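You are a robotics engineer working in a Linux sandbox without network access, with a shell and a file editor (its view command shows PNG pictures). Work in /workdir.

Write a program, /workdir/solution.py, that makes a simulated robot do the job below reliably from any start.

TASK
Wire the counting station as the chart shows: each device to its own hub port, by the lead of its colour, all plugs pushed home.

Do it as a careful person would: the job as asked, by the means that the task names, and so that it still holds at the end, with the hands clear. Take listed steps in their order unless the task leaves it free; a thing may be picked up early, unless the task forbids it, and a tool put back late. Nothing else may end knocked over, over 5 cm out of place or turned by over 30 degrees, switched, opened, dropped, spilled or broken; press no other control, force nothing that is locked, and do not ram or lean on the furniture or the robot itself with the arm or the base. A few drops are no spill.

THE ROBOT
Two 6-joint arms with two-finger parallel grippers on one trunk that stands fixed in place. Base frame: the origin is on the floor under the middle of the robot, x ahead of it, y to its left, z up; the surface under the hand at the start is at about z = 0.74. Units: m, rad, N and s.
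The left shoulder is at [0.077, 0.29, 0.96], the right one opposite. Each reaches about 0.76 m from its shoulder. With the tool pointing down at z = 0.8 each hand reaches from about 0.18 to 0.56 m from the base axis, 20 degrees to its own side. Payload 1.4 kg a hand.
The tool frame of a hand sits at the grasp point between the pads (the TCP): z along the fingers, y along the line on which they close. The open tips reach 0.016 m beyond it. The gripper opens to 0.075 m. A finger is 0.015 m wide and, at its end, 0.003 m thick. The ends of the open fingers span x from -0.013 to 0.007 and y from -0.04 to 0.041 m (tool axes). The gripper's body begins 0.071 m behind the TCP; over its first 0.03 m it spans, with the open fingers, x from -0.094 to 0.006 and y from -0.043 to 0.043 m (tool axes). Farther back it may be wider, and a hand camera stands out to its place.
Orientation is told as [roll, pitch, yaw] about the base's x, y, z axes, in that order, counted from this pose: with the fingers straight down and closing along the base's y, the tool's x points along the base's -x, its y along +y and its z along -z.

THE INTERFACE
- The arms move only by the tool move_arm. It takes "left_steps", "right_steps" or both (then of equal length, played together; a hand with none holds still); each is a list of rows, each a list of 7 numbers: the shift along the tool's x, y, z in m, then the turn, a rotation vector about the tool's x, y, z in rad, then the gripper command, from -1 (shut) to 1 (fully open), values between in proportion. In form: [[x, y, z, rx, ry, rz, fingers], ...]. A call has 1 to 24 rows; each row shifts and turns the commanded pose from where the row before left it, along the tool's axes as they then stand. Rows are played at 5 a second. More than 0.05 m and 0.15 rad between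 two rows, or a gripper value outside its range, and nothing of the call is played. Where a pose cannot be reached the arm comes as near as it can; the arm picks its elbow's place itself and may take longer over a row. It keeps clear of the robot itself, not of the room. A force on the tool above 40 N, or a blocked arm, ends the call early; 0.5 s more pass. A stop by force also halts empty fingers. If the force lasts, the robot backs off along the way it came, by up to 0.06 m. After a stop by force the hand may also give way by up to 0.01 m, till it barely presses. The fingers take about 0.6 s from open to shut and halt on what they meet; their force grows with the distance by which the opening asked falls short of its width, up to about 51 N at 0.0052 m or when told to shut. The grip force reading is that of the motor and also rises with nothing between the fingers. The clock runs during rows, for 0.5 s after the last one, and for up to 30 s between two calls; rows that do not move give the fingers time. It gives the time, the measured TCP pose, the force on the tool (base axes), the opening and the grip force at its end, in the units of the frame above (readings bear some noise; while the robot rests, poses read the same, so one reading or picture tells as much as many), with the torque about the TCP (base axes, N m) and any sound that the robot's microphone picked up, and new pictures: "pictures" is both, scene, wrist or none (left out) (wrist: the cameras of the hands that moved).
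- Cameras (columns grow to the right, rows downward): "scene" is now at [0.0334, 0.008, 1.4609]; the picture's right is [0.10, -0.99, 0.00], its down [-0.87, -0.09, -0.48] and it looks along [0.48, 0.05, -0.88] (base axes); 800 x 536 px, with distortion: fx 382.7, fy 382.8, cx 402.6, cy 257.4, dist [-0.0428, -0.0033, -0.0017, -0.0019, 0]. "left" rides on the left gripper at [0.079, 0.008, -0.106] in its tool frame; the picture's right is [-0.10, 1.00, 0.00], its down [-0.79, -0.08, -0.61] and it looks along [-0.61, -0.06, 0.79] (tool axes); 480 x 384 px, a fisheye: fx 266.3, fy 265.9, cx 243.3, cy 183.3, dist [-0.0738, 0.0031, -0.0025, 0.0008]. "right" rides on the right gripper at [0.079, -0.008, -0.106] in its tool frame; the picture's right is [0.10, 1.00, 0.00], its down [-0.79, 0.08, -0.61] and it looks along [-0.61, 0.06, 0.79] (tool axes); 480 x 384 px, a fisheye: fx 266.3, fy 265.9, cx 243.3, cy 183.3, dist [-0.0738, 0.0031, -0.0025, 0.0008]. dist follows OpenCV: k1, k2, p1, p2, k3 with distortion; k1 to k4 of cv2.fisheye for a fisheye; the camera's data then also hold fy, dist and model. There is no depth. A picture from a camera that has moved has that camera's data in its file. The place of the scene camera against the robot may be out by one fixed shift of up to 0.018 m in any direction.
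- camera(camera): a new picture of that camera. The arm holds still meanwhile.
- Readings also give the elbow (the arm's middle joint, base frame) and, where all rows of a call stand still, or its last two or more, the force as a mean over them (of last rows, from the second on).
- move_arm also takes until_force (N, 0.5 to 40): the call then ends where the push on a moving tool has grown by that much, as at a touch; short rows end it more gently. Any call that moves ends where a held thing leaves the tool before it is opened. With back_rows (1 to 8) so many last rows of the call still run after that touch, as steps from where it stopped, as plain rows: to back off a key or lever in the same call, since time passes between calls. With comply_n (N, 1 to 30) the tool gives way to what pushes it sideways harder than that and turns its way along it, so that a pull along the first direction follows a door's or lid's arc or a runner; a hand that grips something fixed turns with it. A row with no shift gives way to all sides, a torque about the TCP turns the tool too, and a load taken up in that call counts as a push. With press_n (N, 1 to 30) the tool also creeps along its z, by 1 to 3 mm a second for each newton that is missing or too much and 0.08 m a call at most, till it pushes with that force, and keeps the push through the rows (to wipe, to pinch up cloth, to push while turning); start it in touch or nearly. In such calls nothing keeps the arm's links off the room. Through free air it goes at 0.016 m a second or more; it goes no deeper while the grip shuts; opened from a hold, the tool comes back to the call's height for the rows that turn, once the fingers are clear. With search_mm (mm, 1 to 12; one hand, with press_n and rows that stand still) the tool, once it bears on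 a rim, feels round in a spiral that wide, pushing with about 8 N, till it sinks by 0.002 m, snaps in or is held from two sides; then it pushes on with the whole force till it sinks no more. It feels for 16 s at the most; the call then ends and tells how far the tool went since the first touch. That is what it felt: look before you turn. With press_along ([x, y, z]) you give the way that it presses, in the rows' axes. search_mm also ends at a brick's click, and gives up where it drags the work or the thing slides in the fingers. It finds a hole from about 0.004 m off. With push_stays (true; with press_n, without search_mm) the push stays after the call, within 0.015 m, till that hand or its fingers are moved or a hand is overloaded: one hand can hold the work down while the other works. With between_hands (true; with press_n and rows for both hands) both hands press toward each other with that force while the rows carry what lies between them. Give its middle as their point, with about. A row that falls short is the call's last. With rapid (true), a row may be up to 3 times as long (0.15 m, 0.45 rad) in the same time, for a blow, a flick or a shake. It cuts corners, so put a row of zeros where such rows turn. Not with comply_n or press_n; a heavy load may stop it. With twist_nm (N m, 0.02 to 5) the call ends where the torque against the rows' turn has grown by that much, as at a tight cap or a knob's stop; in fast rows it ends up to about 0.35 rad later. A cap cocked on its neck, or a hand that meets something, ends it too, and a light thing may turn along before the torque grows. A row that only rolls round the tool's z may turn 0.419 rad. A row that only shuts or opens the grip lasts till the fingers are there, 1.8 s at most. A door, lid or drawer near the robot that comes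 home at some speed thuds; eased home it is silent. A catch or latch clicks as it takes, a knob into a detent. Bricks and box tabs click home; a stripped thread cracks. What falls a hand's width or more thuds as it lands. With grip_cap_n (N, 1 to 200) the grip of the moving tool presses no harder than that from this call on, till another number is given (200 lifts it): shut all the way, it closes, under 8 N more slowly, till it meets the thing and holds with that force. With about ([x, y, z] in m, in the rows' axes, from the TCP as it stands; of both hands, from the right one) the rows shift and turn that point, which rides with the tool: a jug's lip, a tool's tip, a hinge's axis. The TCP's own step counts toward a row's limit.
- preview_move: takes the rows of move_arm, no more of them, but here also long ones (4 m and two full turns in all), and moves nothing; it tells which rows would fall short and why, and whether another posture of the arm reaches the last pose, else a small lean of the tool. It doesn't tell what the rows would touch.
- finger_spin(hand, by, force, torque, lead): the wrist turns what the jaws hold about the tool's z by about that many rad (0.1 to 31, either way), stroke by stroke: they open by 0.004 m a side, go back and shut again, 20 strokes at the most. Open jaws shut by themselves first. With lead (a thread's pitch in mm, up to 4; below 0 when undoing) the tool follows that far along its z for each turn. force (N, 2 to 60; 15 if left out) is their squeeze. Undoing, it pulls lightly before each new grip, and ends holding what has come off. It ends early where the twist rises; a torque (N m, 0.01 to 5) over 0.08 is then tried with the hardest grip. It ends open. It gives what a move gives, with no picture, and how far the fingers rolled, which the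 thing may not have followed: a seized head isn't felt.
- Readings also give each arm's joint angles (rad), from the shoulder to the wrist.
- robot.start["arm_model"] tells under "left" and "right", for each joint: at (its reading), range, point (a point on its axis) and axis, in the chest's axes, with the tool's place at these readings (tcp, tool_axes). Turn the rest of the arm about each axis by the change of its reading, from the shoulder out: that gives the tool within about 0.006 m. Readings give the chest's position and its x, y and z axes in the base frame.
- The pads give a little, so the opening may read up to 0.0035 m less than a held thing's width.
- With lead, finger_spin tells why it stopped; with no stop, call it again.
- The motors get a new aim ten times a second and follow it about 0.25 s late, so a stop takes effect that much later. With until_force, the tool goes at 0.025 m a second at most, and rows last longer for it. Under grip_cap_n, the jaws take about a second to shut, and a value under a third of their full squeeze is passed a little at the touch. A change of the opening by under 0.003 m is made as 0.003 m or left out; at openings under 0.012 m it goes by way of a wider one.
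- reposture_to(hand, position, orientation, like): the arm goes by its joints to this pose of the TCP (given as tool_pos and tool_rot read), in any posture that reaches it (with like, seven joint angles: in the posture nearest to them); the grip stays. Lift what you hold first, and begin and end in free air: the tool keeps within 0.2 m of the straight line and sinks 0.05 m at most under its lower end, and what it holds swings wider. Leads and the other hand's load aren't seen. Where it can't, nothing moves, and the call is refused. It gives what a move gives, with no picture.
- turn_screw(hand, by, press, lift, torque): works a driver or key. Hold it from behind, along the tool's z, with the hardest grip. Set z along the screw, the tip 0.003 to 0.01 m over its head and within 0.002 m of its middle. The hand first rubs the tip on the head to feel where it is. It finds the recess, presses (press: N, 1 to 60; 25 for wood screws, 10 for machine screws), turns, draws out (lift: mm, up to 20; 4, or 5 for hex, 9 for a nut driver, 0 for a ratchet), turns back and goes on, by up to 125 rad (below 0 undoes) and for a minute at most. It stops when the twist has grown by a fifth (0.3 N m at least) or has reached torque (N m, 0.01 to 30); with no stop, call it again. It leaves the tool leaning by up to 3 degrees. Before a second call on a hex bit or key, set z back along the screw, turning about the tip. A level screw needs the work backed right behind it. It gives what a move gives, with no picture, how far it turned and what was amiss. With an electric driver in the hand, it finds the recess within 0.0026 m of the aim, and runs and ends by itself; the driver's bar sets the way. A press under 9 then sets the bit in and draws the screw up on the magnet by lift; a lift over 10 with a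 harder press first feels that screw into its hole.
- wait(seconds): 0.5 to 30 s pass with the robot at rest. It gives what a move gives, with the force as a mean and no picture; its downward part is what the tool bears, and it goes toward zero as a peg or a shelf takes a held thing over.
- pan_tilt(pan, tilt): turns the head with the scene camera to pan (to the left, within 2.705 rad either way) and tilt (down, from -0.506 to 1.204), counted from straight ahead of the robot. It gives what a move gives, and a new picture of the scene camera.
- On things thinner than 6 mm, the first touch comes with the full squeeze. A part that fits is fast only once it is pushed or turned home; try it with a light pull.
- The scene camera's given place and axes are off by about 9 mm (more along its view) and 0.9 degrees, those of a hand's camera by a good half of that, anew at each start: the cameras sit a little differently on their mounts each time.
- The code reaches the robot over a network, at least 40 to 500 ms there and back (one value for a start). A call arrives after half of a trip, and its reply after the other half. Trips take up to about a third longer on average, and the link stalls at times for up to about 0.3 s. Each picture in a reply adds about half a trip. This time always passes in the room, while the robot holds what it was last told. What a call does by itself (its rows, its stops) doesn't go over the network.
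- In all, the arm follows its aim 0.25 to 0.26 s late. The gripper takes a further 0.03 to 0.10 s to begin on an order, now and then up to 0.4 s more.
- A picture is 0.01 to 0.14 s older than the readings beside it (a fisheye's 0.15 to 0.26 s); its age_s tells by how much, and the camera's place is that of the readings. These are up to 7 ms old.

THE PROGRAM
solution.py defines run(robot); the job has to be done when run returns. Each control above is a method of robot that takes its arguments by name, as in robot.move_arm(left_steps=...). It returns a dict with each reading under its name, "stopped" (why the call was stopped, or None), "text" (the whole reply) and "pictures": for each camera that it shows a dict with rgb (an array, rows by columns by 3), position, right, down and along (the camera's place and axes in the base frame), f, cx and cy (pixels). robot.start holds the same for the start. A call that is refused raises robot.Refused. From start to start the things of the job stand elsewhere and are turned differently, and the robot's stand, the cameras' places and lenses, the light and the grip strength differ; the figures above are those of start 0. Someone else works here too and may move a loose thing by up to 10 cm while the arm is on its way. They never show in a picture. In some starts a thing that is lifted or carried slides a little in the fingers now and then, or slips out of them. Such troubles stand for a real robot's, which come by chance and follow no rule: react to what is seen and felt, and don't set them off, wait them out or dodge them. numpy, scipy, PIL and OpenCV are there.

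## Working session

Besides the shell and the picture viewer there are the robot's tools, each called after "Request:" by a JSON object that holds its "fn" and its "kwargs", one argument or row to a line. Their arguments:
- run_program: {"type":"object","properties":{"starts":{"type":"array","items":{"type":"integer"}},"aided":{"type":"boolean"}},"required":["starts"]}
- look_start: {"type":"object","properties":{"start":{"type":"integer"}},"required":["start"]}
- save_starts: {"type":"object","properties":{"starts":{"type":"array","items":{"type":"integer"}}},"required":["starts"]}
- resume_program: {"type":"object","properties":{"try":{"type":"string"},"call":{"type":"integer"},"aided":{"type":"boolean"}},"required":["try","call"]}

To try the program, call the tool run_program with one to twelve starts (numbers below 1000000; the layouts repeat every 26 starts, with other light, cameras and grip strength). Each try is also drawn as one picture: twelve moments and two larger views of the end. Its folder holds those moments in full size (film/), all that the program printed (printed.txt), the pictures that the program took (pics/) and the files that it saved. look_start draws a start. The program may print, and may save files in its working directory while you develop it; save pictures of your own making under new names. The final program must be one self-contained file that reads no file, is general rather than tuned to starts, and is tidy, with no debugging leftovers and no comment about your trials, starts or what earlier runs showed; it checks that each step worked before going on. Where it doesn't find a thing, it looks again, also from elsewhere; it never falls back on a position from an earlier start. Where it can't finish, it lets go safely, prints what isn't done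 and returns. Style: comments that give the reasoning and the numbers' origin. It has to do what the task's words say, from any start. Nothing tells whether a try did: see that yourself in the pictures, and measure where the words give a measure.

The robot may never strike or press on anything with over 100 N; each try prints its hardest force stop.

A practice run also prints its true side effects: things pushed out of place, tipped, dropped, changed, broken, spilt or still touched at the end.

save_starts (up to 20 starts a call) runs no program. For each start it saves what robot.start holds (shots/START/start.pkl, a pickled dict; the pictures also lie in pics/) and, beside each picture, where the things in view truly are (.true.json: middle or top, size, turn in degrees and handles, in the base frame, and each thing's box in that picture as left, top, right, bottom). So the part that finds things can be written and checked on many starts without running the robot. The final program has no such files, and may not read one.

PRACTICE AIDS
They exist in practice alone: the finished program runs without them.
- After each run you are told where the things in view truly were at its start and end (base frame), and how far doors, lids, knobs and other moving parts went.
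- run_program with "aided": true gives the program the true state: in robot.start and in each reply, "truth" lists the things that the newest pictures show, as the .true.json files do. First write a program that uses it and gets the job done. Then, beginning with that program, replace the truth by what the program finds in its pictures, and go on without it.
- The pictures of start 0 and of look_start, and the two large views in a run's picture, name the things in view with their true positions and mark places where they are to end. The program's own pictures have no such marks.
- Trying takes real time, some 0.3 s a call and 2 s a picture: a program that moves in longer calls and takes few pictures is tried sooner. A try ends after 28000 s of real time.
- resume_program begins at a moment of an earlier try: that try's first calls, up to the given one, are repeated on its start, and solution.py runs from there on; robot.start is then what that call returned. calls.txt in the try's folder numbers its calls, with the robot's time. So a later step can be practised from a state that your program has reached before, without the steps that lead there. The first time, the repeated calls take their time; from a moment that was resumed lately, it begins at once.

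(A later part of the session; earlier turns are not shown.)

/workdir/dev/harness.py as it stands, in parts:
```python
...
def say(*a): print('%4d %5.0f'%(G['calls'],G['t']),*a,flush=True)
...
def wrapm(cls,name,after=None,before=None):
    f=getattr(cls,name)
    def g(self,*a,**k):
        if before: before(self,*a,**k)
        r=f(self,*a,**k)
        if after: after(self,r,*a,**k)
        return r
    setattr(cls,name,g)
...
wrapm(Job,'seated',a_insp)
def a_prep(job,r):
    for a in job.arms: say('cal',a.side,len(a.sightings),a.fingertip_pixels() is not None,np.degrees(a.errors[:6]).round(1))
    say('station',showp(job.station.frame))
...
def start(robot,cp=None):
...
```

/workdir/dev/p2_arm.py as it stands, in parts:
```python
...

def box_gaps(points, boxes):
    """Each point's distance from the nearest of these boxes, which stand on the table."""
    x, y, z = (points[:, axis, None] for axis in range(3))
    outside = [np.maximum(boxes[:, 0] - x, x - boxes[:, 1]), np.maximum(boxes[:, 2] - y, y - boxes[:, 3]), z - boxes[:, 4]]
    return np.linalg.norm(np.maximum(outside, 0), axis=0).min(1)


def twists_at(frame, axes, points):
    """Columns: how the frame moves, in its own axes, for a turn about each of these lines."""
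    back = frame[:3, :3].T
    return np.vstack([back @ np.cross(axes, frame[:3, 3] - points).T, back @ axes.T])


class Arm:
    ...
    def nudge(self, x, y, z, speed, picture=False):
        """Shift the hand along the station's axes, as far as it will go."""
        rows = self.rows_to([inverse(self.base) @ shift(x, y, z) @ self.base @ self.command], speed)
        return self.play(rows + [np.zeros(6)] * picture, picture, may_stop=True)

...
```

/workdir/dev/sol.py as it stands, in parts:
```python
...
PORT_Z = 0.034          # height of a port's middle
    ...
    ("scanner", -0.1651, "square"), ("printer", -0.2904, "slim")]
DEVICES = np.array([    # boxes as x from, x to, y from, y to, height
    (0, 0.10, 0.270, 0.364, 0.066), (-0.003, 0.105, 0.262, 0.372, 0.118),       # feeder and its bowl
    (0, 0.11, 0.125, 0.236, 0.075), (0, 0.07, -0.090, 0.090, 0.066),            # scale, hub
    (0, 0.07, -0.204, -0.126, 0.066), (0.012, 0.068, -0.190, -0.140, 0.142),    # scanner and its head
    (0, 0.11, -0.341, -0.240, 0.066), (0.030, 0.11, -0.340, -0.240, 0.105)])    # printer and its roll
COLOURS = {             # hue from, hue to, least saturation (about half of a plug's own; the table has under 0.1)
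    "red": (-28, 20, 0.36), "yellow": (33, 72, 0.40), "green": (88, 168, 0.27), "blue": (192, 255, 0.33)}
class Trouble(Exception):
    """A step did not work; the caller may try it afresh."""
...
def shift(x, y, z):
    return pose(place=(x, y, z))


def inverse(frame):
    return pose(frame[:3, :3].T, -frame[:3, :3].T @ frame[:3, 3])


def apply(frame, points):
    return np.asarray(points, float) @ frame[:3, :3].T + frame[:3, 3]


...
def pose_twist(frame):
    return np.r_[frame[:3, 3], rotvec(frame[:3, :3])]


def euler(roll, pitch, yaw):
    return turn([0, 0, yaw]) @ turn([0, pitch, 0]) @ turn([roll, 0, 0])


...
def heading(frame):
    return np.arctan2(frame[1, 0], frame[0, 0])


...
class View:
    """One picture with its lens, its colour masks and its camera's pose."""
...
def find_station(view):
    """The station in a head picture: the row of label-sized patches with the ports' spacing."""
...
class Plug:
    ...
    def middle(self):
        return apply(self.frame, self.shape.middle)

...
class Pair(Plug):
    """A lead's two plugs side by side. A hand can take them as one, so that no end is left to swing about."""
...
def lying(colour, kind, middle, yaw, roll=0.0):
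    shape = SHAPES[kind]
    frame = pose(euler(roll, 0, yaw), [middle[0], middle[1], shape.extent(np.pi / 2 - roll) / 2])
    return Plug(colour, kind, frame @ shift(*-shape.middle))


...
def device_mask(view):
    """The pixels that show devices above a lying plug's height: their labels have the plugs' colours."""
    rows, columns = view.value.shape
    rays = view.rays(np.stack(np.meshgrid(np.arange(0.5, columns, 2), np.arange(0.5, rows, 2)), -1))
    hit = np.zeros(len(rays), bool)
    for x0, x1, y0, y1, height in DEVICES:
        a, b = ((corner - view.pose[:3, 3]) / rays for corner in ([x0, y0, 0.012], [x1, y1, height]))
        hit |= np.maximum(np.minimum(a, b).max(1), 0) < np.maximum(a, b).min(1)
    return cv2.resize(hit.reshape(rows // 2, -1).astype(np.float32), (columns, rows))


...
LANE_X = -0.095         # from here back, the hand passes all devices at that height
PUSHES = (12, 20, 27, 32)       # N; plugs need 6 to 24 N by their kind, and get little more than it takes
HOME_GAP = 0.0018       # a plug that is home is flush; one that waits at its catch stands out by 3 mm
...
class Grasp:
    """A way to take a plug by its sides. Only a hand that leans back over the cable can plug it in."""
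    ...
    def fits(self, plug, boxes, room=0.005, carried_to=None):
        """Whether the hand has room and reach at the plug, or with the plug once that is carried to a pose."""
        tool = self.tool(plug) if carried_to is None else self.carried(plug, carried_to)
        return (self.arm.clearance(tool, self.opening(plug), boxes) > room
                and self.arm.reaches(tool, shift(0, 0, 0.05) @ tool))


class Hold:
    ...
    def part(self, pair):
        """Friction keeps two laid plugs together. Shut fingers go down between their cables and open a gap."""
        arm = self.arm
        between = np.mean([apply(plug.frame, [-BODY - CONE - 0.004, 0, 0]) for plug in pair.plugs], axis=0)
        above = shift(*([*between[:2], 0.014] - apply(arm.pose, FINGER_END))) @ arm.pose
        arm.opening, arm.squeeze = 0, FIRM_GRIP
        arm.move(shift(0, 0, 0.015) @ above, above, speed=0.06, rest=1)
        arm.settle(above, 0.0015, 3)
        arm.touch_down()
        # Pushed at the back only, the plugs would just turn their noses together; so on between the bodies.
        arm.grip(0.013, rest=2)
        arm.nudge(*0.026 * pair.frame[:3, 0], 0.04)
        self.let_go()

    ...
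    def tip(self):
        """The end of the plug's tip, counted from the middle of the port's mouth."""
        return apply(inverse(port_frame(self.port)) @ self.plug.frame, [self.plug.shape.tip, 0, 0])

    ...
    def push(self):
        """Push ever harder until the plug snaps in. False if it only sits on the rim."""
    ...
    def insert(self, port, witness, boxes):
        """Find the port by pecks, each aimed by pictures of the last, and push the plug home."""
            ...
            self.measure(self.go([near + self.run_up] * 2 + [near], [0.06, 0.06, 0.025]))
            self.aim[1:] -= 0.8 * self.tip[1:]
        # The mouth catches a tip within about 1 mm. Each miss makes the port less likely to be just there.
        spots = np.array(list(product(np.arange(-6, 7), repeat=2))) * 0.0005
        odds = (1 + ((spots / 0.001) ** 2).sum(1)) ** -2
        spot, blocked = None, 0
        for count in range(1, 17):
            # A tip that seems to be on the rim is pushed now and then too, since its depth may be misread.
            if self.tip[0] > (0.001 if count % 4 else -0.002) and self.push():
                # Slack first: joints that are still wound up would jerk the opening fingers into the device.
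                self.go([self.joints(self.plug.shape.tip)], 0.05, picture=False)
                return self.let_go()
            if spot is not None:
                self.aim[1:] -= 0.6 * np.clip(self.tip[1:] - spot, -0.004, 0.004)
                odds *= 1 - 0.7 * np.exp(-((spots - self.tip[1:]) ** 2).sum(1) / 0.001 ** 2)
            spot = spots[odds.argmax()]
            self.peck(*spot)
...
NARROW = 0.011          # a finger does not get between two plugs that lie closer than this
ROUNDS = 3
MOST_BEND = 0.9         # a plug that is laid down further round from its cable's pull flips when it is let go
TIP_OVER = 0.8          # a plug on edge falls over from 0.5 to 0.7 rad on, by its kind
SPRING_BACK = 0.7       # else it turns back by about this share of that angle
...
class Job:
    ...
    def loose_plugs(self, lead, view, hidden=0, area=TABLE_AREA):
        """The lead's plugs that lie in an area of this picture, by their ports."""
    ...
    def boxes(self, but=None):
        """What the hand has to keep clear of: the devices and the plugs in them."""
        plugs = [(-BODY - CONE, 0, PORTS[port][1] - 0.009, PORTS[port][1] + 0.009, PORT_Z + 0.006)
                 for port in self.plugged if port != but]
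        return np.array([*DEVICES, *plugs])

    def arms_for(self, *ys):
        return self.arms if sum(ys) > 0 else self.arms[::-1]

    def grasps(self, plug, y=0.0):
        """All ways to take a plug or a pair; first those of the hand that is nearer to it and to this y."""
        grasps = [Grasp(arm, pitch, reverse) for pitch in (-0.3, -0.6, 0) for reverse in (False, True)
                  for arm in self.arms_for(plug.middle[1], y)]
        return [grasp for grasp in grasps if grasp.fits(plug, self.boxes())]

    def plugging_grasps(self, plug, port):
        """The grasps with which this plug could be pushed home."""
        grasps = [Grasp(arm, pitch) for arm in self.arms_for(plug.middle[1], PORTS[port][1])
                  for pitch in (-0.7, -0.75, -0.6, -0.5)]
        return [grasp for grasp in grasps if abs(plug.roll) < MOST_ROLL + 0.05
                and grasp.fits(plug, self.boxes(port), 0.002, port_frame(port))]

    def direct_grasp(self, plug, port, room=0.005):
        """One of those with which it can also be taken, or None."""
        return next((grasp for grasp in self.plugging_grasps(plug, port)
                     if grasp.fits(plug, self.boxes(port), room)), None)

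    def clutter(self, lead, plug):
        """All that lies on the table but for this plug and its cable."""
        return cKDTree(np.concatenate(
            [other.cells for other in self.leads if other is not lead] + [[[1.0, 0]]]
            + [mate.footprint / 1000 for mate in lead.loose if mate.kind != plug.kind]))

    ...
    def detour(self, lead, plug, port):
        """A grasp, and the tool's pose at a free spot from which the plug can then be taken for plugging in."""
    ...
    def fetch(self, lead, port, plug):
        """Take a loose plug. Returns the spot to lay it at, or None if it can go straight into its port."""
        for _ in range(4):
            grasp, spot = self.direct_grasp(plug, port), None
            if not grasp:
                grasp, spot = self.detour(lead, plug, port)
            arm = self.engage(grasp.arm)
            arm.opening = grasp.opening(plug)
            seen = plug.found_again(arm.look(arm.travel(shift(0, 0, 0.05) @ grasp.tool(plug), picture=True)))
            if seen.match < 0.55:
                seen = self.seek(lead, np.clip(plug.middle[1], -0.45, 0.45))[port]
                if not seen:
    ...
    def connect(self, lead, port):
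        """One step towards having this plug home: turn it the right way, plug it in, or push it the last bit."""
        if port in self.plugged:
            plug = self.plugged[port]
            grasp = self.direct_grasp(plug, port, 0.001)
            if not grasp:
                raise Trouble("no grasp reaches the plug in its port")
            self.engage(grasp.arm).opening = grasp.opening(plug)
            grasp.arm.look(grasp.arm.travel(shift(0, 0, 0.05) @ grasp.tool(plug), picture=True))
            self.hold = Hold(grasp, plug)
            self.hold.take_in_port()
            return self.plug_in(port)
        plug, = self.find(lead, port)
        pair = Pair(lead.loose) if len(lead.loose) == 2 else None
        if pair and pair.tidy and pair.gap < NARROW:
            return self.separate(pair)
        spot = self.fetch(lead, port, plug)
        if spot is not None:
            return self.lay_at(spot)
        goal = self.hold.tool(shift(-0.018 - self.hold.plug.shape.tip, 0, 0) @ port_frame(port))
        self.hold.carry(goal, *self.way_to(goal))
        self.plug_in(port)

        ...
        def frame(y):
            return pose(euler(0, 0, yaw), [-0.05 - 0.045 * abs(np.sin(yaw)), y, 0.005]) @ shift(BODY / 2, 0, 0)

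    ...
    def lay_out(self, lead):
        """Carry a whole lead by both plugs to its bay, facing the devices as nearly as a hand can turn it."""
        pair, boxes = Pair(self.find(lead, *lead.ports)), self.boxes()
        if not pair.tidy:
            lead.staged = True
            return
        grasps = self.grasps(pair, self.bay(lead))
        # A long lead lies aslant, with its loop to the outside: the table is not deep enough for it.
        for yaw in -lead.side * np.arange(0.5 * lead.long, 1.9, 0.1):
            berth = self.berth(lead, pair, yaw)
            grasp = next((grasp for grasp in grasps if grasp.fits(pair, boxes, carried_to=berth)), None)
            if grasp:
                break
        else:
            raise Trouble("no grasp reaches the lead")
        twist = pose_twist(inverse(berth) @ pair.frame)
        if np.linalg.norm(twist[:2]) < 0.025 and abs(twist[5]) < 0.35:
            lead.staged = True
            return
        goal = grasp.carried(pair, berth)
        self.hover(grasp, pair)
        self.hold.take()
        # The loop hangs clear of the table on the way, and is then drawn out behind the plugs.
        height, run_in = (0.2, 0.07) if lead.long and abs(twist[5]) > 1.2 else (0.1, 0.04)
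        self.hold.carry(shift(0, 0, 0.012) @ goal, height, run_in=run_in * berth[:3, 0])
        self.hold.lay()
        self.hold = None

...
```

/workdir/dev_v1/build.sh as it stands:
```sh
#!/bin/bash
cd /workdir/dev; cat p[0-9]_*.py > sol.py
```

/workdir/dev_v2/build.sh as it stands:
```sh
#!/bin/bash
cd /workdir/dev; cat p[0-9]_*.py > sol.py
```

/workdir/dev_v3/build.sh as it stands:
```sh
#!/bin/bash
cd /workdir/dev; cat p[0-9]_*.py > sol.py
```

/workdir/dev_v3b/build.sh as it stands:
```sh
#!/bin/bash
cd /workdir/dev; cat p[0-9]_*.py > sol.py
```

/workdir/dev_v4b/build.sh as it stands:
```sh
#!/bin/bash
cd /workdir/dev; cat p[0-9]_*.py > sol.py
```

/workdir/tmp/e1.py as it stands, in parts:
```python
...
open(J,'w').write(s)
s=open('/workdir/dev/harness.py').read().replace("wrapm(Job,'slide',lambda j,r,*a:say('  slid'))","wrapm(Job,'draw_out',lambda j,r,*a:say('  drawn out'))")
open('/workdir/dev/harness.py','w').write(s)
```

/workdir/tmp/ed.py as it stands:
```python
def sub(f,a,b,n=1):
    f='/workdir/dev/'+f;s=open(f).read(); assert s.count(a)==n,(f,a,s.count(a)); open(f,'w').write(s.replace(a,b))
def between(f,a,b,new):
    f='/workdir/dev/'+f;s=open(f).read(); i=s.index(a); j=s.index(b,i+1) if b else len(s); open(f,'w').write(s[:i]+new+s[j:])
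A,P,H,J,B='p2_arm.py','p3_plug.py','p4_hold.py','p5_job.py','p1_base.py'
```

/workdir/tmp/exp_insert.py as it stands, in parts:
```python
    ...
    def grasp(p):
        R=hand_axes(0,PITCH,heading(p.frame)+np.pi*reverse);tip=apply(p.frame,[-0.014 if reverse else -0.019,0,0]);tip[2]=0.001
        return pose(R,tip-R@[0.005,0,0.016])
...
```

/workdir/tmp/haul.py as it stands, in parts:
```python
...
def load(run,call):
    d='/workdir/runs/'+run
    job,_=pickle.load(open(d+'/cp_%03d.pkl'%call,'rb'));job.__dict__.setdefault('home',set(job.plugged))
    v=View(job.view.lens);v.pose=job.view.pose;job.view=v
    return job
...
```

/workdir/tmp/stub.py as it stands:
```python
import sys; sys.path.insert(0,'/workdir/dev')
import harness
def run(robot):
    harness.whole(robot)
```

View /workdir/tmp/b.png

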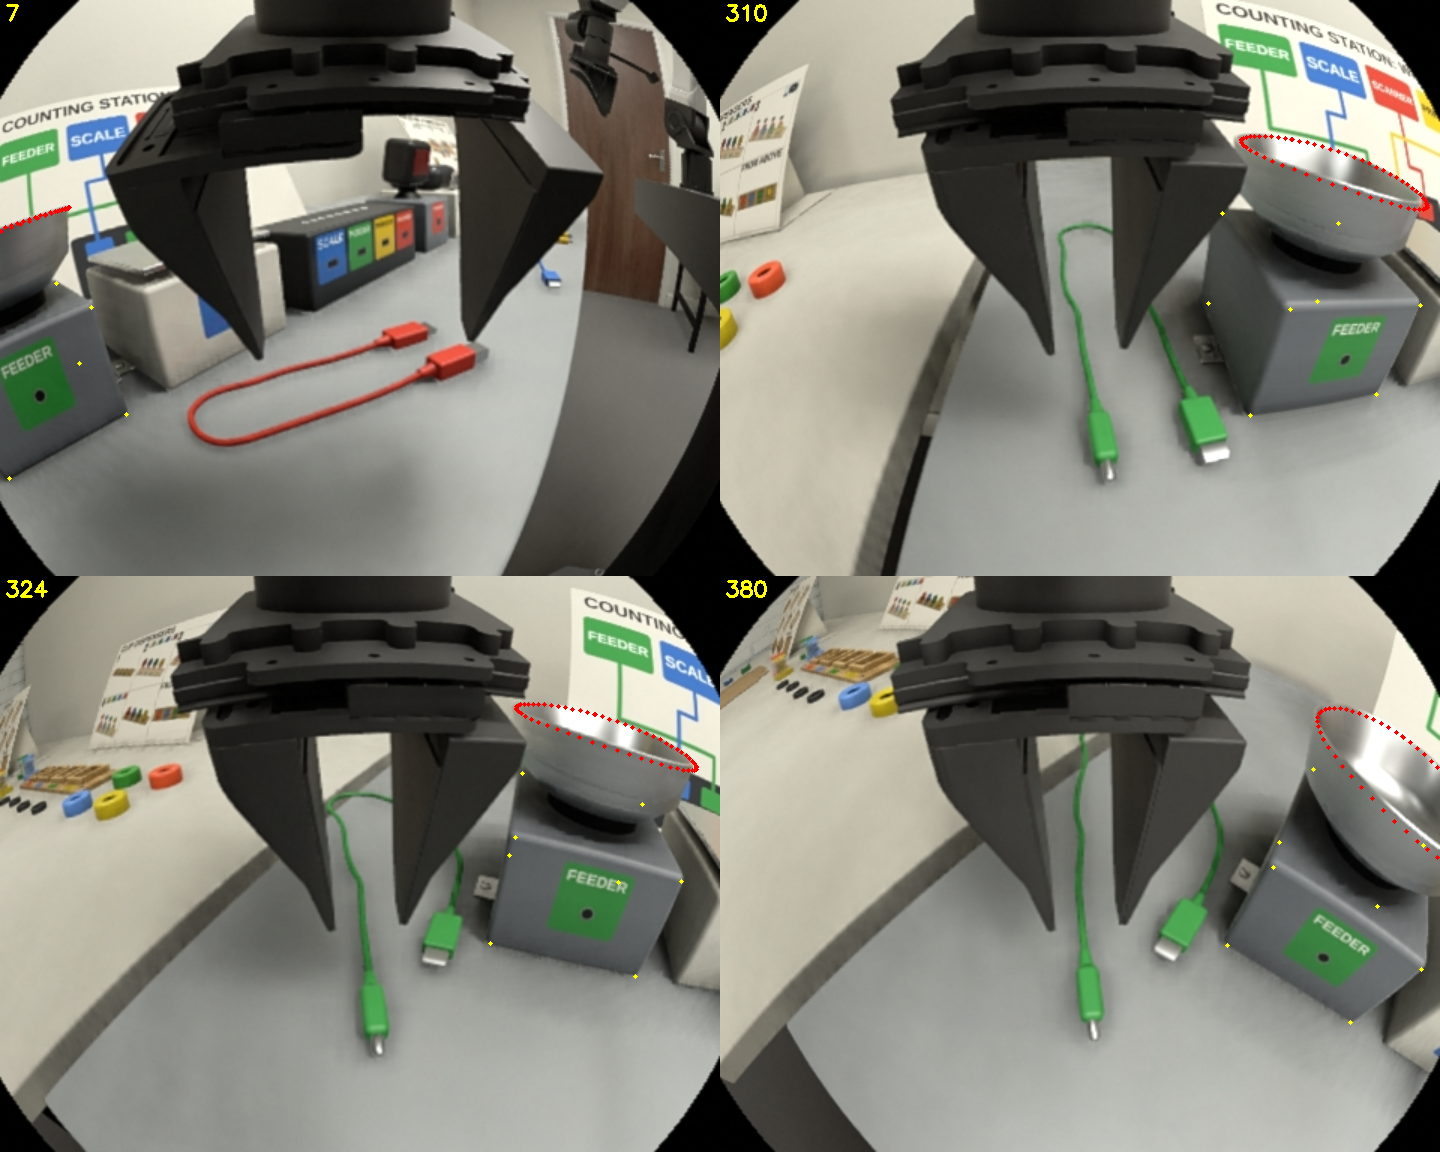

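```bash
cd /workdir; python3 - <<'EOF'
import sys; sys.path.insert(0,'/workdir/tmp')
from ed import *
between(B,"DEVICES = np.array([","COLOURS = {",'''DEVICES = np.array([    # boxes as x from, x to, y from, y to, z from, z to, and the radius of their upright edges
    (0, 0.10, 0.270, 0.364, 0, 0.066, 0), (-0.004, 0.106, 0.262, 0.372, 0.07, 0.118, 0.055),    # feeder and its bowl
    (0, 0.11, 0.125, 0.236, 0, 0.075, 0), (0, 0.07, -0.090, 0.090, 0, 0.066, 0),                # scale, hub
    (0, 0.07, -0.204, -0.126, 0, 0.066, 0), (0.012, 0.068, -0.190, -0.140, 0, 0.142, 0),        # scanner and its head
    (0, 0.11, -0.341, -0.240, 0, 0.066, 0), (0.030, 0.11, -0.340, -0.240, 0, 0.105, 0)])        # printer and its roll
''')
between(A,"def box_gaps(","def twists_at(",'''def box_gaps(points, boxes):
    """Each point's distance from the nearest of these boxes."""
    x, y, z = (np.maximum(boxes[:, 2 * axis] - points[:, axis, None], points[:, axis, None] - boxes[:, 2 * axis + 1])
               for axis in range(3))
    radii = boxes[:, 6]
    across = np.hypot(np.maximum(x + radii, 0), np.maximum(y + radii, 0)) - radii
    return np.hypot(np.maximum(across, 0), np.maximum(z, 0)).min(1)


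''')
sub(P,"for x0, x1, y0, y1, height in DEVICES:","for x0, x1, y0, y1, z0, z1, _ in DEVICES:")
sub(P,"([x0, y0, 0.012], [x1, y1, height]))","([x0, y0, max(z0, 0.012)], [x1, y1, z1]))")
sub(J,"PORTS[port][1] + 0.009, PORT_Z + 0.006)","PORTS[port][1] + 0.009, 0, PORT_Z + 0.006, 0)")
sub(H,"arm.nudge(*0.026 * pair.frame[:3, 0], 0.04)","arm.nudge(*0.026 * pair.frame[:2, 0], 0.004, 0.04)      # rising a little, or the fingers would dig in")
sub(H,"if self.tip[0] > (0.001 if count % 4 else -0.002) and self.push():","if (self.snapped or self.tip[0] > (0.001 if count % 4 else -0.002)) and self.push():")
EOF
bash dev/build.sh
cat > tmp/t3.py <<'EOF'
import sys;sys.path.insert(0,'/workdir/tmp')
from haul import *
import json,glob
for s in range(13):
    st=pickle.load(open('/workdir/shots/%d/start.pkl'%s,'rb'))
    v=View(st['pictures']['scene']);S=find_station(v)
    t={th['name']:th for th in json.load(open(glob.glob('/workdir/shots/%d/pics/*scene.true.json'%s)[0]))['things']}
    if S is None: print(s,None);continue
    o=np.array([round(S.frame[0,3]/0.05-0.2)*0.05+0.01,round((S.frame[1,3]-0.01)/0.05)*0.05+0.01])
    print(s,S.frame[:2,3].round(3),'%.1f'%np.degrees(heading(S.frame)),*['%-6s(%4.0f,%4.0f,%4.0f)'%(n[:-10],*(np.array(th['centre'][:2])-o)*1000,(th['yaw']+90+180)%360-180) for n,th in t.items() if 'flat plug' in n])
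EOF
python3 tmp/t3.py
```

```text
0 [0.47  0.014] 1.1 green ( -65, 303, 161) blue  (-115, -28,  90) red   ( -66, 125,-110) yellow(-125,-373, 166)
1 None
2 [ 0.47  -0.006] 1.1 green ( -77, 307, 170) blue  (-153, -26, 119) red   (-111,  71,-125) yellow(-106,-450,-147)
3 [0.47  0.005] 0.0 green ( -73, 395,-166) blue  ( -95,-113,  80) red   ( -45, 113, -94) yellow( -24,-464,-159)
4 [0.453 0.033] 0.0 green ( -55, 397, 149) blue  ( -84,-179, 106) red   (-111,  65, -86) yellow( -86,-309,-142)
5 [0.443 0.005] 0.0 green (  -3, 389,-172) blue  (-164, -79, 109) red   ( -86, 104,-119) yellow(-151,-346,-173)
6 [ 0.44  -0.049] 0.0 green (-131, 324, 158) blue  ( -81, -60,  72) red   ( -72,  80,-103) yellow( -51,-353, 172)
7 [0.45 0.01] 0.0 green (-122, 307, 165) blue  ( -92,-124,  55) red   (-116, -29,-104) yellow(-126,-386,-168)
8 None
9 [ 0.45  -0.066] 0.0 green ( -51, 497, 175) blue  (-143, -81, 116) red   ( -72, 127,-118) yellow( -46,-322,-159)
10 None
11 None
12 None
```

```bash
cd /workdir; python3 - <<'EOF'
import cv2,glob,numpy as np
T=[]
for s in (7,8,9,10,11,12):
    im=cv2.imread(glob.glob('/workdir/shots/%d/pics/*scene.png'%s)[0])[60:400,60:760].copy();cv2.putText(im,str(s),(5,25),0,1,(0,255,255),2);T.append(im)
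cv2.imwrite('tmp/b.png',np.vstack([np.hstack(T[i:i+2]) for i in (0,2,4)]))
EOF
```

```text
(no output)
```

View /workdir/tmp/b.png

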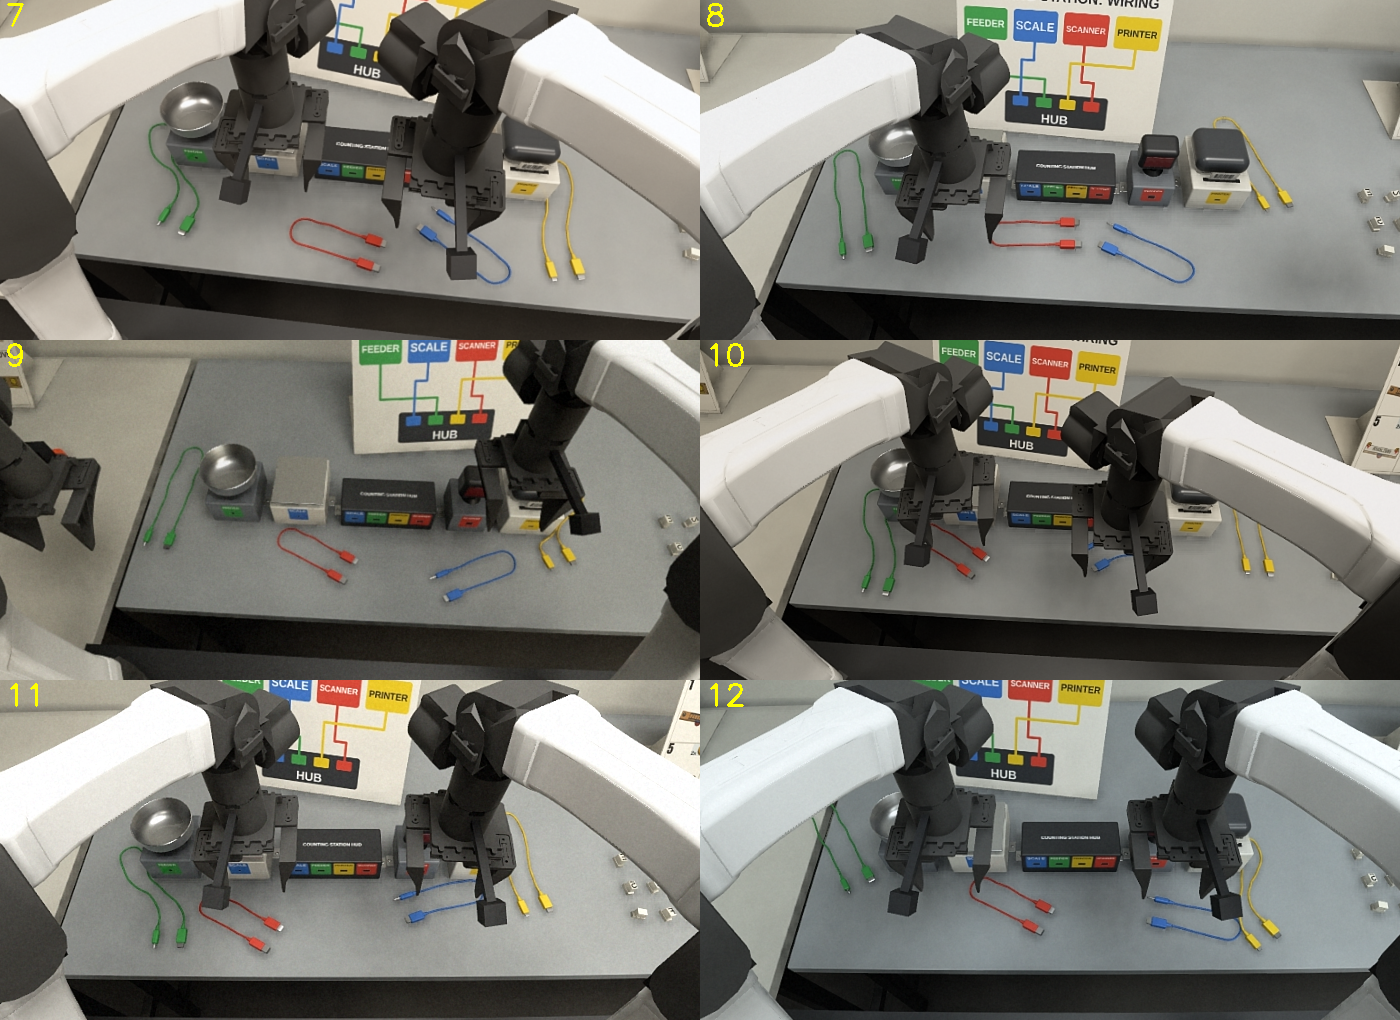

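```bash
cd /workdir; cat > tmp/t4.py <<'EOF'
import sys;sys.path.insert(0,'/workdir/tmp')
from haul import *
import sol
job=load('034_start31',20)
rng=np.random.default_rng(0)
base0=[a.base.copy() for a in job.arms]
class Stop(Exception): pass
def hover(g,p): raise Stop(g)
job.hover=hover
L={l.colour:l for l in job.leads}
for l in job.leads: l.cells=np.zeros((0,2))
for dx,dy in ((0,0),(0.07,0),(0,-0.05),(0,0.05),(-0.04,0)):
  for a,b in zip(job.arms,base0): a.base=shift(-dx,-dy,0)@b
  for col,sg,kind in (('green',1,'barrel'),('yellow',-1,'slim')):
    n=0;bad=[];t0=time.time()
    while n<40:
        x,y,h=rng.uniform(-0.15,0.04),sg*rng.uniform(0.3,0.47),np.pi+rng.uniform(-0.62,0.62)
        R=euler(0,0,h);c=np.array([x,y,0])
        P=[lying(col,'flat',c+0.024*R[:,1],h),lying(col,kind,c-0.024*R[:,1],h)]
        pts=np.concatenate([apply(p.frame,np.r_[p.shape.body,p.shape.stub,[[-0.07,0,0]]]) for p in P])
        if box_gaps(pts,DEVICES).min()<0.004: continue
        n+=1
        job.find=lambda *a:P
        try: job.lay_out(L[col])
        except Stop as e: continue
        except Trouble as e: bad.append('(%.0f,%.0f,%.0f gap %.0f n%d)'%(x*1e3,y*1e3,np.degrees(h),1e3*box_gaps(pts,DEVICES).min(),len(job.grasps(Pair(P)))))
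    print(dx,dy,col,len(bad),*bad,'%.1fs'%(time.time()-t0))
EOF
python3 tmp/t4.py
```

```text
0 0 green 2 (36,417,191 gap 18 n0) (-48,375,211 gap 8 n0) 1.7s
0 0 yellow 3 (36,-400,167 gap 27 n0) (35,-386,198 gap 4 n0) (-0,-395,160 gap 21 n0) 3.0s
0.07 0 green 4 (37,442,200 gap 44 n0) (19,407,170 gap 9 n0) (-18,400,197 gap 8 n0) (-35,388,204 gap 10 n0) 1.8s
0.07 0 yellow 1 (1,-400,154 gap 26 n0) 3.1s
0 -0.05 green 3 (12,411,164 gap 8 n0) (32,422,209 gap 23 n0) (22,428,180 gap 31 n0) 2.3s
0 -0.05 yellow 1 (17,-386,171 gap 13 n0) 2.0s
0 0.05 green 2 (-20,400,192 gap 7 n0) (22,420,159 gap 13 n0) 1.7s
0 0.05 yellow 1 (-6,-391,192 gap 15 n0) 3.6s
-0.04 0 green 4 (39,423,169 gap 24 n0) (25,421,168 gap 22 n0) (25,430,172 gap 32 n0) (13,430,168 gap 31 n0) 1.7s
-0.04 0 yellow 2 (-36,-365,145 gap 10 n0) (-38,-360,152 gap 9 n0) 2.9s
```

```bash
cd /workdir; python3 - <<'EOF'
import sys; sys.path.insert(0,'/workdir/tmp')
from ed import *
between(J,"    def grasps(self, plug, y=0.0):","    def plugging_grasps(",'''    def grasps(self, plug, y=0.0):
        """All ways to take a plug or a pair; first those with room to spare, of the hand that is nearer to it and to this y."""
        grasps = [Grasp(arm, pitch, reverse) for pitch in (-0.3, -0.6, 0, -0.8) for reverse in (False, True)
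                  for arm in self.arms_for(plug.middle[1], y)]
        return sorted((grasp for grasp in grasps if grasp.fits(plug, self.boxes(), 0.001)),
                      key=lambda grasp: not grasp.fits(plug, self.boxes()))

''')
EOF
bash dev/build.sh; python3 tmp/t4.py
```

```text
0 0 green 2 (36,417,191 gap 18 n0) (-48,375,211 gap 8 n1) 2.4s
0 0 yellow 2 (36,-400,167 gap 27 n0) (35,-386,198 gap 4 n1) 3.8s
0.07 0 green 3 (19,407,170 gap 9 n0) (-18,400,197 gap 8 n1) (-35,388,204 gap 10 n1) 2.3s
0.07 0 yellow 0 3.8s
0 -0.05 green 2 (12,411,164 gap 8 n1) (32,422,209 gap 23 n0) 3.1s
0 -0.05 yellow 1 (17,-386,171 gap 13 n0) 2.9s
0 0.05 green 2 (-20,400,192 gap 7 n1) (22,420,159 gap 13 n1) 2.5s
0 0.05 yellow 0 4.7s
-0.04 0 green 2 (39,423,169 gap 24 n1) (25,421,168 gap 22 n1) 2.3s
-0.04 0 yellow 1 (-36,-365,145 gap 10 n1) 3.7s
```

```bash
cd /workdir; python3 - <<'EOF'
import sys; sys.path.insert(0,'/workdir/tmp')
from ed import *
between(J,"        for yaw in -lead.side * np.arange(0.5 * lead.long, 1.9, 0.1):","        twist = pose_twist(inverse(berth)",'''        berths = [self.berth(lead, pair, yaw) for yaw in -lead.side * np.arange(0.5 * lead.long, 1.9, 0.1)]
        # From beside a device it may have to be drawn into the open first.
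        for berth in berths + [shift(-0.05, 0, 0) @ pair.frame] * int(pair.middle[0] > -0.06):
            grasp = next((grasp for grasp in grasps if grasp.fits(pair, boxes, 0.001, berth)), None)
            if grasp:
                break
        else:
            raise Trouble("no grasp reaches the lead")
''')
sub(J,"grasp.fits(pair, boxes, 0.001, berth)","grasp.fits(pair, boxes, carried_to=berth)")
EOF
bash dev/build.sh; python3 tmp/t4.py; cat > tmp/t5.py <<'EOF'
import sys;sys.path.insert(0,'/workdir/tmp')
from haul import *
for call in (408,450):
    job=load('034_start31',call);lead=[l for l in job.leads if l.colour=='green'][0]
    P=job.loose_plugs(lead,job.view);lead.loose=[p for p in P.values() if p]
    for port,plug in P.items():
        g=job.direct_grasp(plug,port)
        print(call,port,'direct',g and (g.arm.side,g.pitch),'plugging',[(g.arm.side,g.pitch) for g in job.plugging_grasps(plug,port)],'grasps',[(g.arm.side,g.pitch,g.reverse) for g in job.grasps(plug)])
        if not g:
            try: job.detour(lead,plug,port)
            except Trouble as e: print(e)
EOF
python3 tmp/t5.py
```

```text
0 0 green 2 (36,417,191 gap 18 n0) (-48,375,211 gap 8 n1) 3.2s
0 0 yellow 2 (36,-400,167 gap 27 n0) (35,-386,198 gap 4 n1) 4.0s
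0.07 0 green 3 (19,407,170 gap 9 n0) (-18,400,197 gap 8 n1) (-35,388,204 gap 10 n1) 3.2s
0.07 0 yellow 0 4.1s
0 -0.05 green 2 (12,411,164 gap 8 n1) (32,422,209 gap 23 n0) 3.7s
0 -0.05 yellow 1 (17,-386,171 gap 13 n0) 3.4s
0 0.05 green 2 (-20,400,192 gap 7 n1) (22,420,159 gap 13 n1) 3.2s
0 0.05 yellow 0 4.9s
-0.04 0 green 2 (39,423,169 gap 24 n1) (25,421,168 gap 22 n1) 2.9s
-0.04 0 yellow 1 (-36,-365,145 gap 10 n1) 3.8s
   0     0   sees radi green flat( -16, 358, -61) s556 f0.87 m0.81 green barrel( -69, 227, -45) s335 f0.77 m0.80
408 3 direct None plugging [('left', -0.7), ('left', -0.75), ('left', -0.6), ('left', -0.5), ('right', -0.7), ('right', -0.75), ('right', -0.6), ('right', -0.5)] grasps [('left', -0.8, False)]
no grasp reaches the plug
408 0 direct ('left', -0.7) plugging [('left', -0.7), ('left', -0.75)] grasps [('left', -0.3, False), ('left', -0.6, False), ('left', -0.8, False)]
   0     0   sees radi green flat( -20, 354, -46) s550 f0.87 m0.80
450 3 direct None plugging [('left', -0.7), ('left', -0.75), ('left', -0.6), ('left', -0.5), ('right', -0.7), ('right', -0.75), ('right', -0.6), ('right', -0.5)] grasps [('left', -0.8, False)]
no grasp reaches the plug
```

```bash
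cd /workdir; python3 - <<'EOF'
import sys; sys.path.insert(0,'/workdir/tmp')
from ed import *
sub(J,"for pitch in (-0.3, -0.6, 0, -0.8) for reverse","for pitch in (-0.3, -0.6, 0, FLATTEST) for reverse")
sub(J,"for pitch in (-0.7, -0.75, -0.6, -0.5)]","for pitch in (-0.7, -0.75, -0.6, -0.5, FLATTEST)]")
sub(J,"ROUNDS = 3\n","ROUNDS = 3\nFLATTEST = -0.78        # with a hand pitched back this far, its camera is 1 cm over the table\n")
EOF
bash dev/build.sh; python3 tmp/t4.py; python3 tmp/t5.py
```

```text
0 0 green 1 (36,417,191 gap 18 n0) 3.5s
0 0 yellow 2 (36,-400,167 gap 27 n0) (35,-386,198 gap 4 n0) 4.5s
0.07 0 green 2 (19,407,170 gap 9 n0) (-18,400,197 gap 8 n0) 3.2s
0.07 0 yellow 0 4.2s
0 -0.05 green 1 (32,422,209 gap 23 n0) 3.7s
0 -0.05 yellow 1 (17,-386,171 gap 13 n0) 3.4s
0 0.05 green 0 3.2s
0 0.05 yellow 0 5.0s
-0.04 0 green 0 3.1s
-0.04 0 yellow 0 4.2s
   0     0   sees radi green flat( -16, 358, -61) s556 f0.87 m0.81 green barrel( -69, 227, -45) s335 f0.77 m0.80
408 3 direct None plugging [('left', -0.7), ('left', -0.75), ('left', -0.6), ('left', -0.5), ('left', -0.78), ('right', -0.7), ('right', -0.75), ('right', -0.6), ('right', -0.5), ('right', -0.78)] grasps [('left', -0.78, False)]
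   0     0   detour left pitch -0.78 rev False -> [-78.1 324.8  15.9] [ -0.  -44.7 -50.4]
408 0 direct ('left', -0.7) plugging [('left', -0.7), ('left', -0.75), ('left', -0.78)] grasps [('left', -0.3, False), ('left', -0.6, False), ('left', -0.78, False)]
   0     0   sees radi green flat( -20, 354, -46) s550 f0.87 m0.80
450 3 direct None plugging [('left', -0.7), ('left', -0.75), ('left', -0.6), ('left', -0.5), ('left', -0.78), ('right', -0.7), ('right', -0.75), ('right', -0.6), ('right', -0.5), ('right', -0.78)] grasps [('left', -0.78, False)]
   0     0   detour left pitch -0.78 rev False -> [-73.  327.3  15.9] [ -0.1 -44.7 -76.2]
```

```bash
cd /workdir; python3 - <<'EOF'
import sys; sys.path.insert(0,'/workdir/tmp')
from ed import *
between(J,"    def direct_grasp(","    def clutter(",'''    def direct_grasp(self, plug, port):
        """One of those with which it can also be taken, or None."""
        grasps = self.plugging_grasps(plug, port)
        return next((grasp for room in (0.005, 0.001) for grasp in grasps if grasp.fits(plug, self.boxes(port), room)), None)

''')
sub(J,"self.direct_grasp(plug, port, 0.001)","self.direct_grasp(plug, port)")
sub(J,"abs(twist[5]) < 0.35:","abs(twist[5]) < 0.45:")
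sub(H,"PUSHES = (12, 20, 27, 32) ","PUSHES = (12, 19, 25, 30) ")
s=open('/workdir/dev/harness.py').read()
s=s.replace("def a_prep(","wrapm(Hold,'joints',None,lambda h,*a,**k:k.get('force',0)>8 and say('    push',h.plug.kind,k['force']))\ndef a_prep(")
open('/workdir/dev/harness.py','w').write(s)
EOF
bash dev/build.sh; python3 tmp/t5.py | cut -c1-80; cp tmp/stub.py solution.py
```

```text
   0     0   sees radi green flat( -16, 358, -61) s556 f0.87 m0.81 green barrel(
408 3 direct ('left', -0.78) plugging [('left', -0.7), ('left', -0.75), ('left',
408 0 direct ('left', -0.7) plugging [('left', -0.7), ('left', -0.75), ('left', 
   0     0   sees radi green flat( -20, 354, -46) s550 f0.87 m0.80
450 3 direct ('left', -0.75) plugging [('left', -0.7), ('left', -0.75), ('left',
```

Request:
{"fn": "run_program", "kwargs": {
  "starts": [57,34,38,35]
}}

```text
start 57: the program ran to its end; ended at 999 s after 551 calls; force stops 1, the hardest at 40 N; side effects: none; picture: runs/035_start57/film.png
truly, at the start (base frame, m): green lead middle [0.59, 0.441, 0.742]; green flat plug middle [0.457, 0.399, 0.745], turned 98.0 degrees; green barrel plug middle [0.45, 0.447, 0.745], turned 98.0 degrees; blue lead middle [0.348, -0.149, 0.742]; blue flat plug middle [0.296, -0.069, 0.745], turned 19.0 degrees; blue jack plug middle [0.341, -0.051, 0.745], turned 19.0 degrees; red lead middle [0.395, 0.203, 0.742]; red flat plug middle [0.374, 0.114, 0.745], turned 151.0 degrees; red square plug middle [0.331, 0.135, 0.746], turned 151.0 degrees; yellow lead middle [0.43, -0.342, 0.742]; yellow flat plug middle [0.309, -0.336, 0.745], turned 97.0 degrees; yellow slim plug middle [0.305, -0.288, 0.744], turned 97.0 degrees; wiring chart middle [0.723, 0.114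, 0.873], turned -98.0 degrees
truly, at the end (base frame, m): green lead middle [0.371, 0.412, 0.748]; green flat plug middle [0.449, 0.305, 0.745], turned -170.0 degrees; green barrel plug middle [0.446, 0.325, 0.775], turned -90.0 degrees; blue lead middle [0.37, 0.134, 0.76]; blue flat plug middle [0.446, 0.076, 0.776], turned -90.0 degrees; blue jack plug middle [0.448, 0.19, 0.776], turned -90.0 degrees; red lead middle [0.361, -0.106, 0.76]; red flat plug middle [0.446, -0.056, 0.776], turned -90.0 degrees; red square plug middle [0.448, -0.155, 0.776], turned -90.0 degrees; yellow lead middle [0.337, -0.138, 0.757]; yellow flat plug middle [0.446, -0.012, 0.775], turned -90.0 degrees; yellow slim plug middle [0.444, -0.28, 0.776], turned -89.0 degrees; blank block middle [0.378, -0.591, 0.75], turned -13.0 degrees; letter f block middle [0.376, -0.649, 0.752], turned -78.0 degrees; figure five block middle [0.436, -0.591, 0.752], turned -84.0 degrees; letter r block middle [0.439, -0.644, 0.752], turned -76.0 degrees

start 34: the program ran to its end; ended at 1001 s after 483 calls; force stops 0; side effects: none; picture: runs/035_start34/film.png
truly, at the start (base frame, m): green lead middle [0.519, 0.452, 0.742]; green flat plug middle [0.401, 0.377, 0.745], turned 113.0 degrees; green barrel plug middle [0.382, 0.421, 0.745], turned 112.0 degrees; blue lead middle [0.394, -0.171, 0.742]; blue flat plug middle [0.412, -0.078, 0.745], turned -25.0 degrees; blue jack plug middle [0.456, -0.096, 0.745], turned -25.0 degrees; red lead middle [0.436, 0.09, 0.742]; red flat plug middle [0.464, 0.003, 0.745], turned -178.0 degrees; red square plug middle [0.416, -0.001, 0.746], turned -178.0 degrees; yellow lead middle [0.661, -0.367, 0.742]; yellow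 flat plug middle [0.543, -0.429, 0.745], turned 107.0 degrees; yellow slim plug middle [0.53, -0.383, 0.744], turned 107.0 degrees
truly, at the end (base frame, m): green lead middle [0.402, 0.179, 0.757]; green flat plug middle [0.496, 0.032, 0.775], turned -90.0 degrees; green barrel plug middle [0.496, 0.325, 0.775], turned -89.0 degrees; blue lead middle [0.42, 0.134, 0.76]; blue flat plug middle [0.496, 0.076, 0.776], turned -90.0 degrees; blue jack plug middle [0.498, 0.19, 0.776], turned -90.0 degrees; red lead middle [0.411, -0.106, 0.758]; red flat plug middle [0.496, -0.056, 0.775], turned -90.0 degrees; red square plug middle [0.498, -0.155, 0.776], turned -90.0 degrees; yellow lead middle [0.385, -0.146, 0.756]; yellow flat plug middle [0.496, -0.012, 0.775], turned -90.0 degrees; yellow slim plug middle [0.495, -0.28, 0.776], turned -90.0 degrees; blank block middle [0.428, -0.591, 0.75], turned -13.0 degrees; letter f block middle [0.426, -0.649, 0.752], turned -78.0 degrees; figure five block middle [0.486, -0.591, 0.752], turned -84.0 degrees; figure seven block middle [0.424, -0.707, 0.752], turned -87.0 degrees

start 38: the program ran to its end; ended at 877 s after 425 calls; force stops 1, the hardest at 40 N; side effects: none; picture: runs/035_start38/film.png
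truly, at the start (base frame, m): green lead middle [0.557, 0.465, 0.742]; green flat plug middle [0.457, 0.367, 0.745], turned 125.0 degrees; green barrel plug middle [0.43, 0.407, 0.745], turned 125.0 degrees; blue lead middle [0.351, -0.299, 0.742]; blue flat plug middle [0.35, -0.204, 0.745], turned -14.0 degrees; blue jack plug middle [0.397, -0.213, 0.745], turned -14.0 degrees; red lead middle [0.407, 0.101, 0.742]; red flat plug middle [0.384, 0.012, 0.745], turned 150.0 degrees; red square plug middle [0.341, 0.034, 0.746], turned 150.0 degrees; yellow lead middle [0.446, -0.395, 0.743]; yellow flat plug middle [0.338, -0.414, 0.745], turned 123.0 degrees; yellow slim plug middle [0.313, -0.374, 0.744], turned 121.0 degrees
truly, at the end (base frame, m): green lead middle [0.35, 0.129, 0.757]; green flat plug middle [0.446, -0.018, 0.776], turned -90.0 degrees; green barrel plug middle [0.445, 0.275, 0.776], turned -90.0 degrees; blue lead middle [0.37, 0.084, 0.76]; blue flat plug middle [0.446, 0.026, 0.776], turned -91.0 degrees; blue jack plug middle [0.448, 0.14, 0.776], turned -90.0 degrees; red lead middle [0.36, -0.156, 0.761]; red flat plug middle [0.446, -0.106, 0.776], turned -90.0 degrees; red square plug middle [0.448, -0.205, 0.776], turned -90.0 degrees; yellow lead middle [0.339, -0.184, 0.757]; yellow flat plug middle [0.446, -0.062, 0.775], turned -90.0 degrees; yellow slim plug middle [0.444, -0.33, 0.775], turned -90.0 degrees; blank block middle [0.378, -0.641, 0.75], turned -13.0 degrees; figure five block middle [0.436, -0.641, 0.752], turned -84.0 degrees; letter f block middle [0.376, -0.699, 0.752], turned -78.0 degrees; letter r block middle [0.439, -0.694, 0.752], turned -76.0 degrees

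start 35: the program ran to its end; ended at 961 s after 468 calls; force stops 1, the hardest at 51 N; side effects: none; picture: runs/035_start35/film.png
truly, at the start (base frame, m): green lead middle [0.548, 0.419, 0.742]; green flat plug middle [0.409, 0.407, 0.745], turned 85.0 degrees; green barrel plug middle [0.413, 0.455, 0.745], turned 85.0 degrees; blue lead middle [0.378, -0.244, 0.742]; blue flat plug middle [0.317, -0.171, 0.745], turned 26.0 degrees; blue jack plug middle [0.359, -0.148, 0.745], turned 26.0 degrees; red lead middle [0.408, 0.127, 0.742]; red flat plug middle [0.388, 0.037, 0.745], turned 152.0 degrees; red square plug middle [0.344, 0.058, 0.746], turned 152.0 degrees; yellow lead middle [0.518, -0.425, 0.742]; yellow flat plug middle [0.414, -0.412, 0.745], turned 111.0 degrees; yellow slim plug middle [0.398, -0.367, 0.744], turned 111.0 degrees
truly, at the end (base frame, m): green lead middle [0.353, 0.129, 0.757]; green flat plug middle [0.446, -0.018, 0.776], turned -90.0 degrees; green barrel plug middle [0.446, 0.275, 0.775], turned -90.0 degrees; blue lead middle [0.37, 0.084, 0.76]; blue flat plug middle [0.446, 0.026, 0.775], turned -90.0 degrees; blue jack plug middle [0.448, 0.14, 0.776], turned -90.0 degrees; red lead middle [0.359, -0.156, 0.763]; red flat plug middle [0.444, -0.106, 0.777], turned -90.0 degrees; red square plug middle [0.448, -0.205, 0.776], turned -90.0 degrees; yellow lead middle [0.344, -0.179, 0.756]; yellow flat plug middle [0.446, -0.062, 0.776], turned -90.0 degrees; yellow slim plug middle [0.445, -0.33, 0.776], turned -90.0 degrees; blank block middle [0.378, -0.641, 0.75], turned -13.0 degrees; figure five block middle [0.436, -0.641, 0.752], turned -84.0 degrees; letter f block middle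 [0.376, -0.699, 0.752], turned -78.0 degrees; letter r block middle [0.439, -0.694, 0.752], turned -76.0 degrees
```

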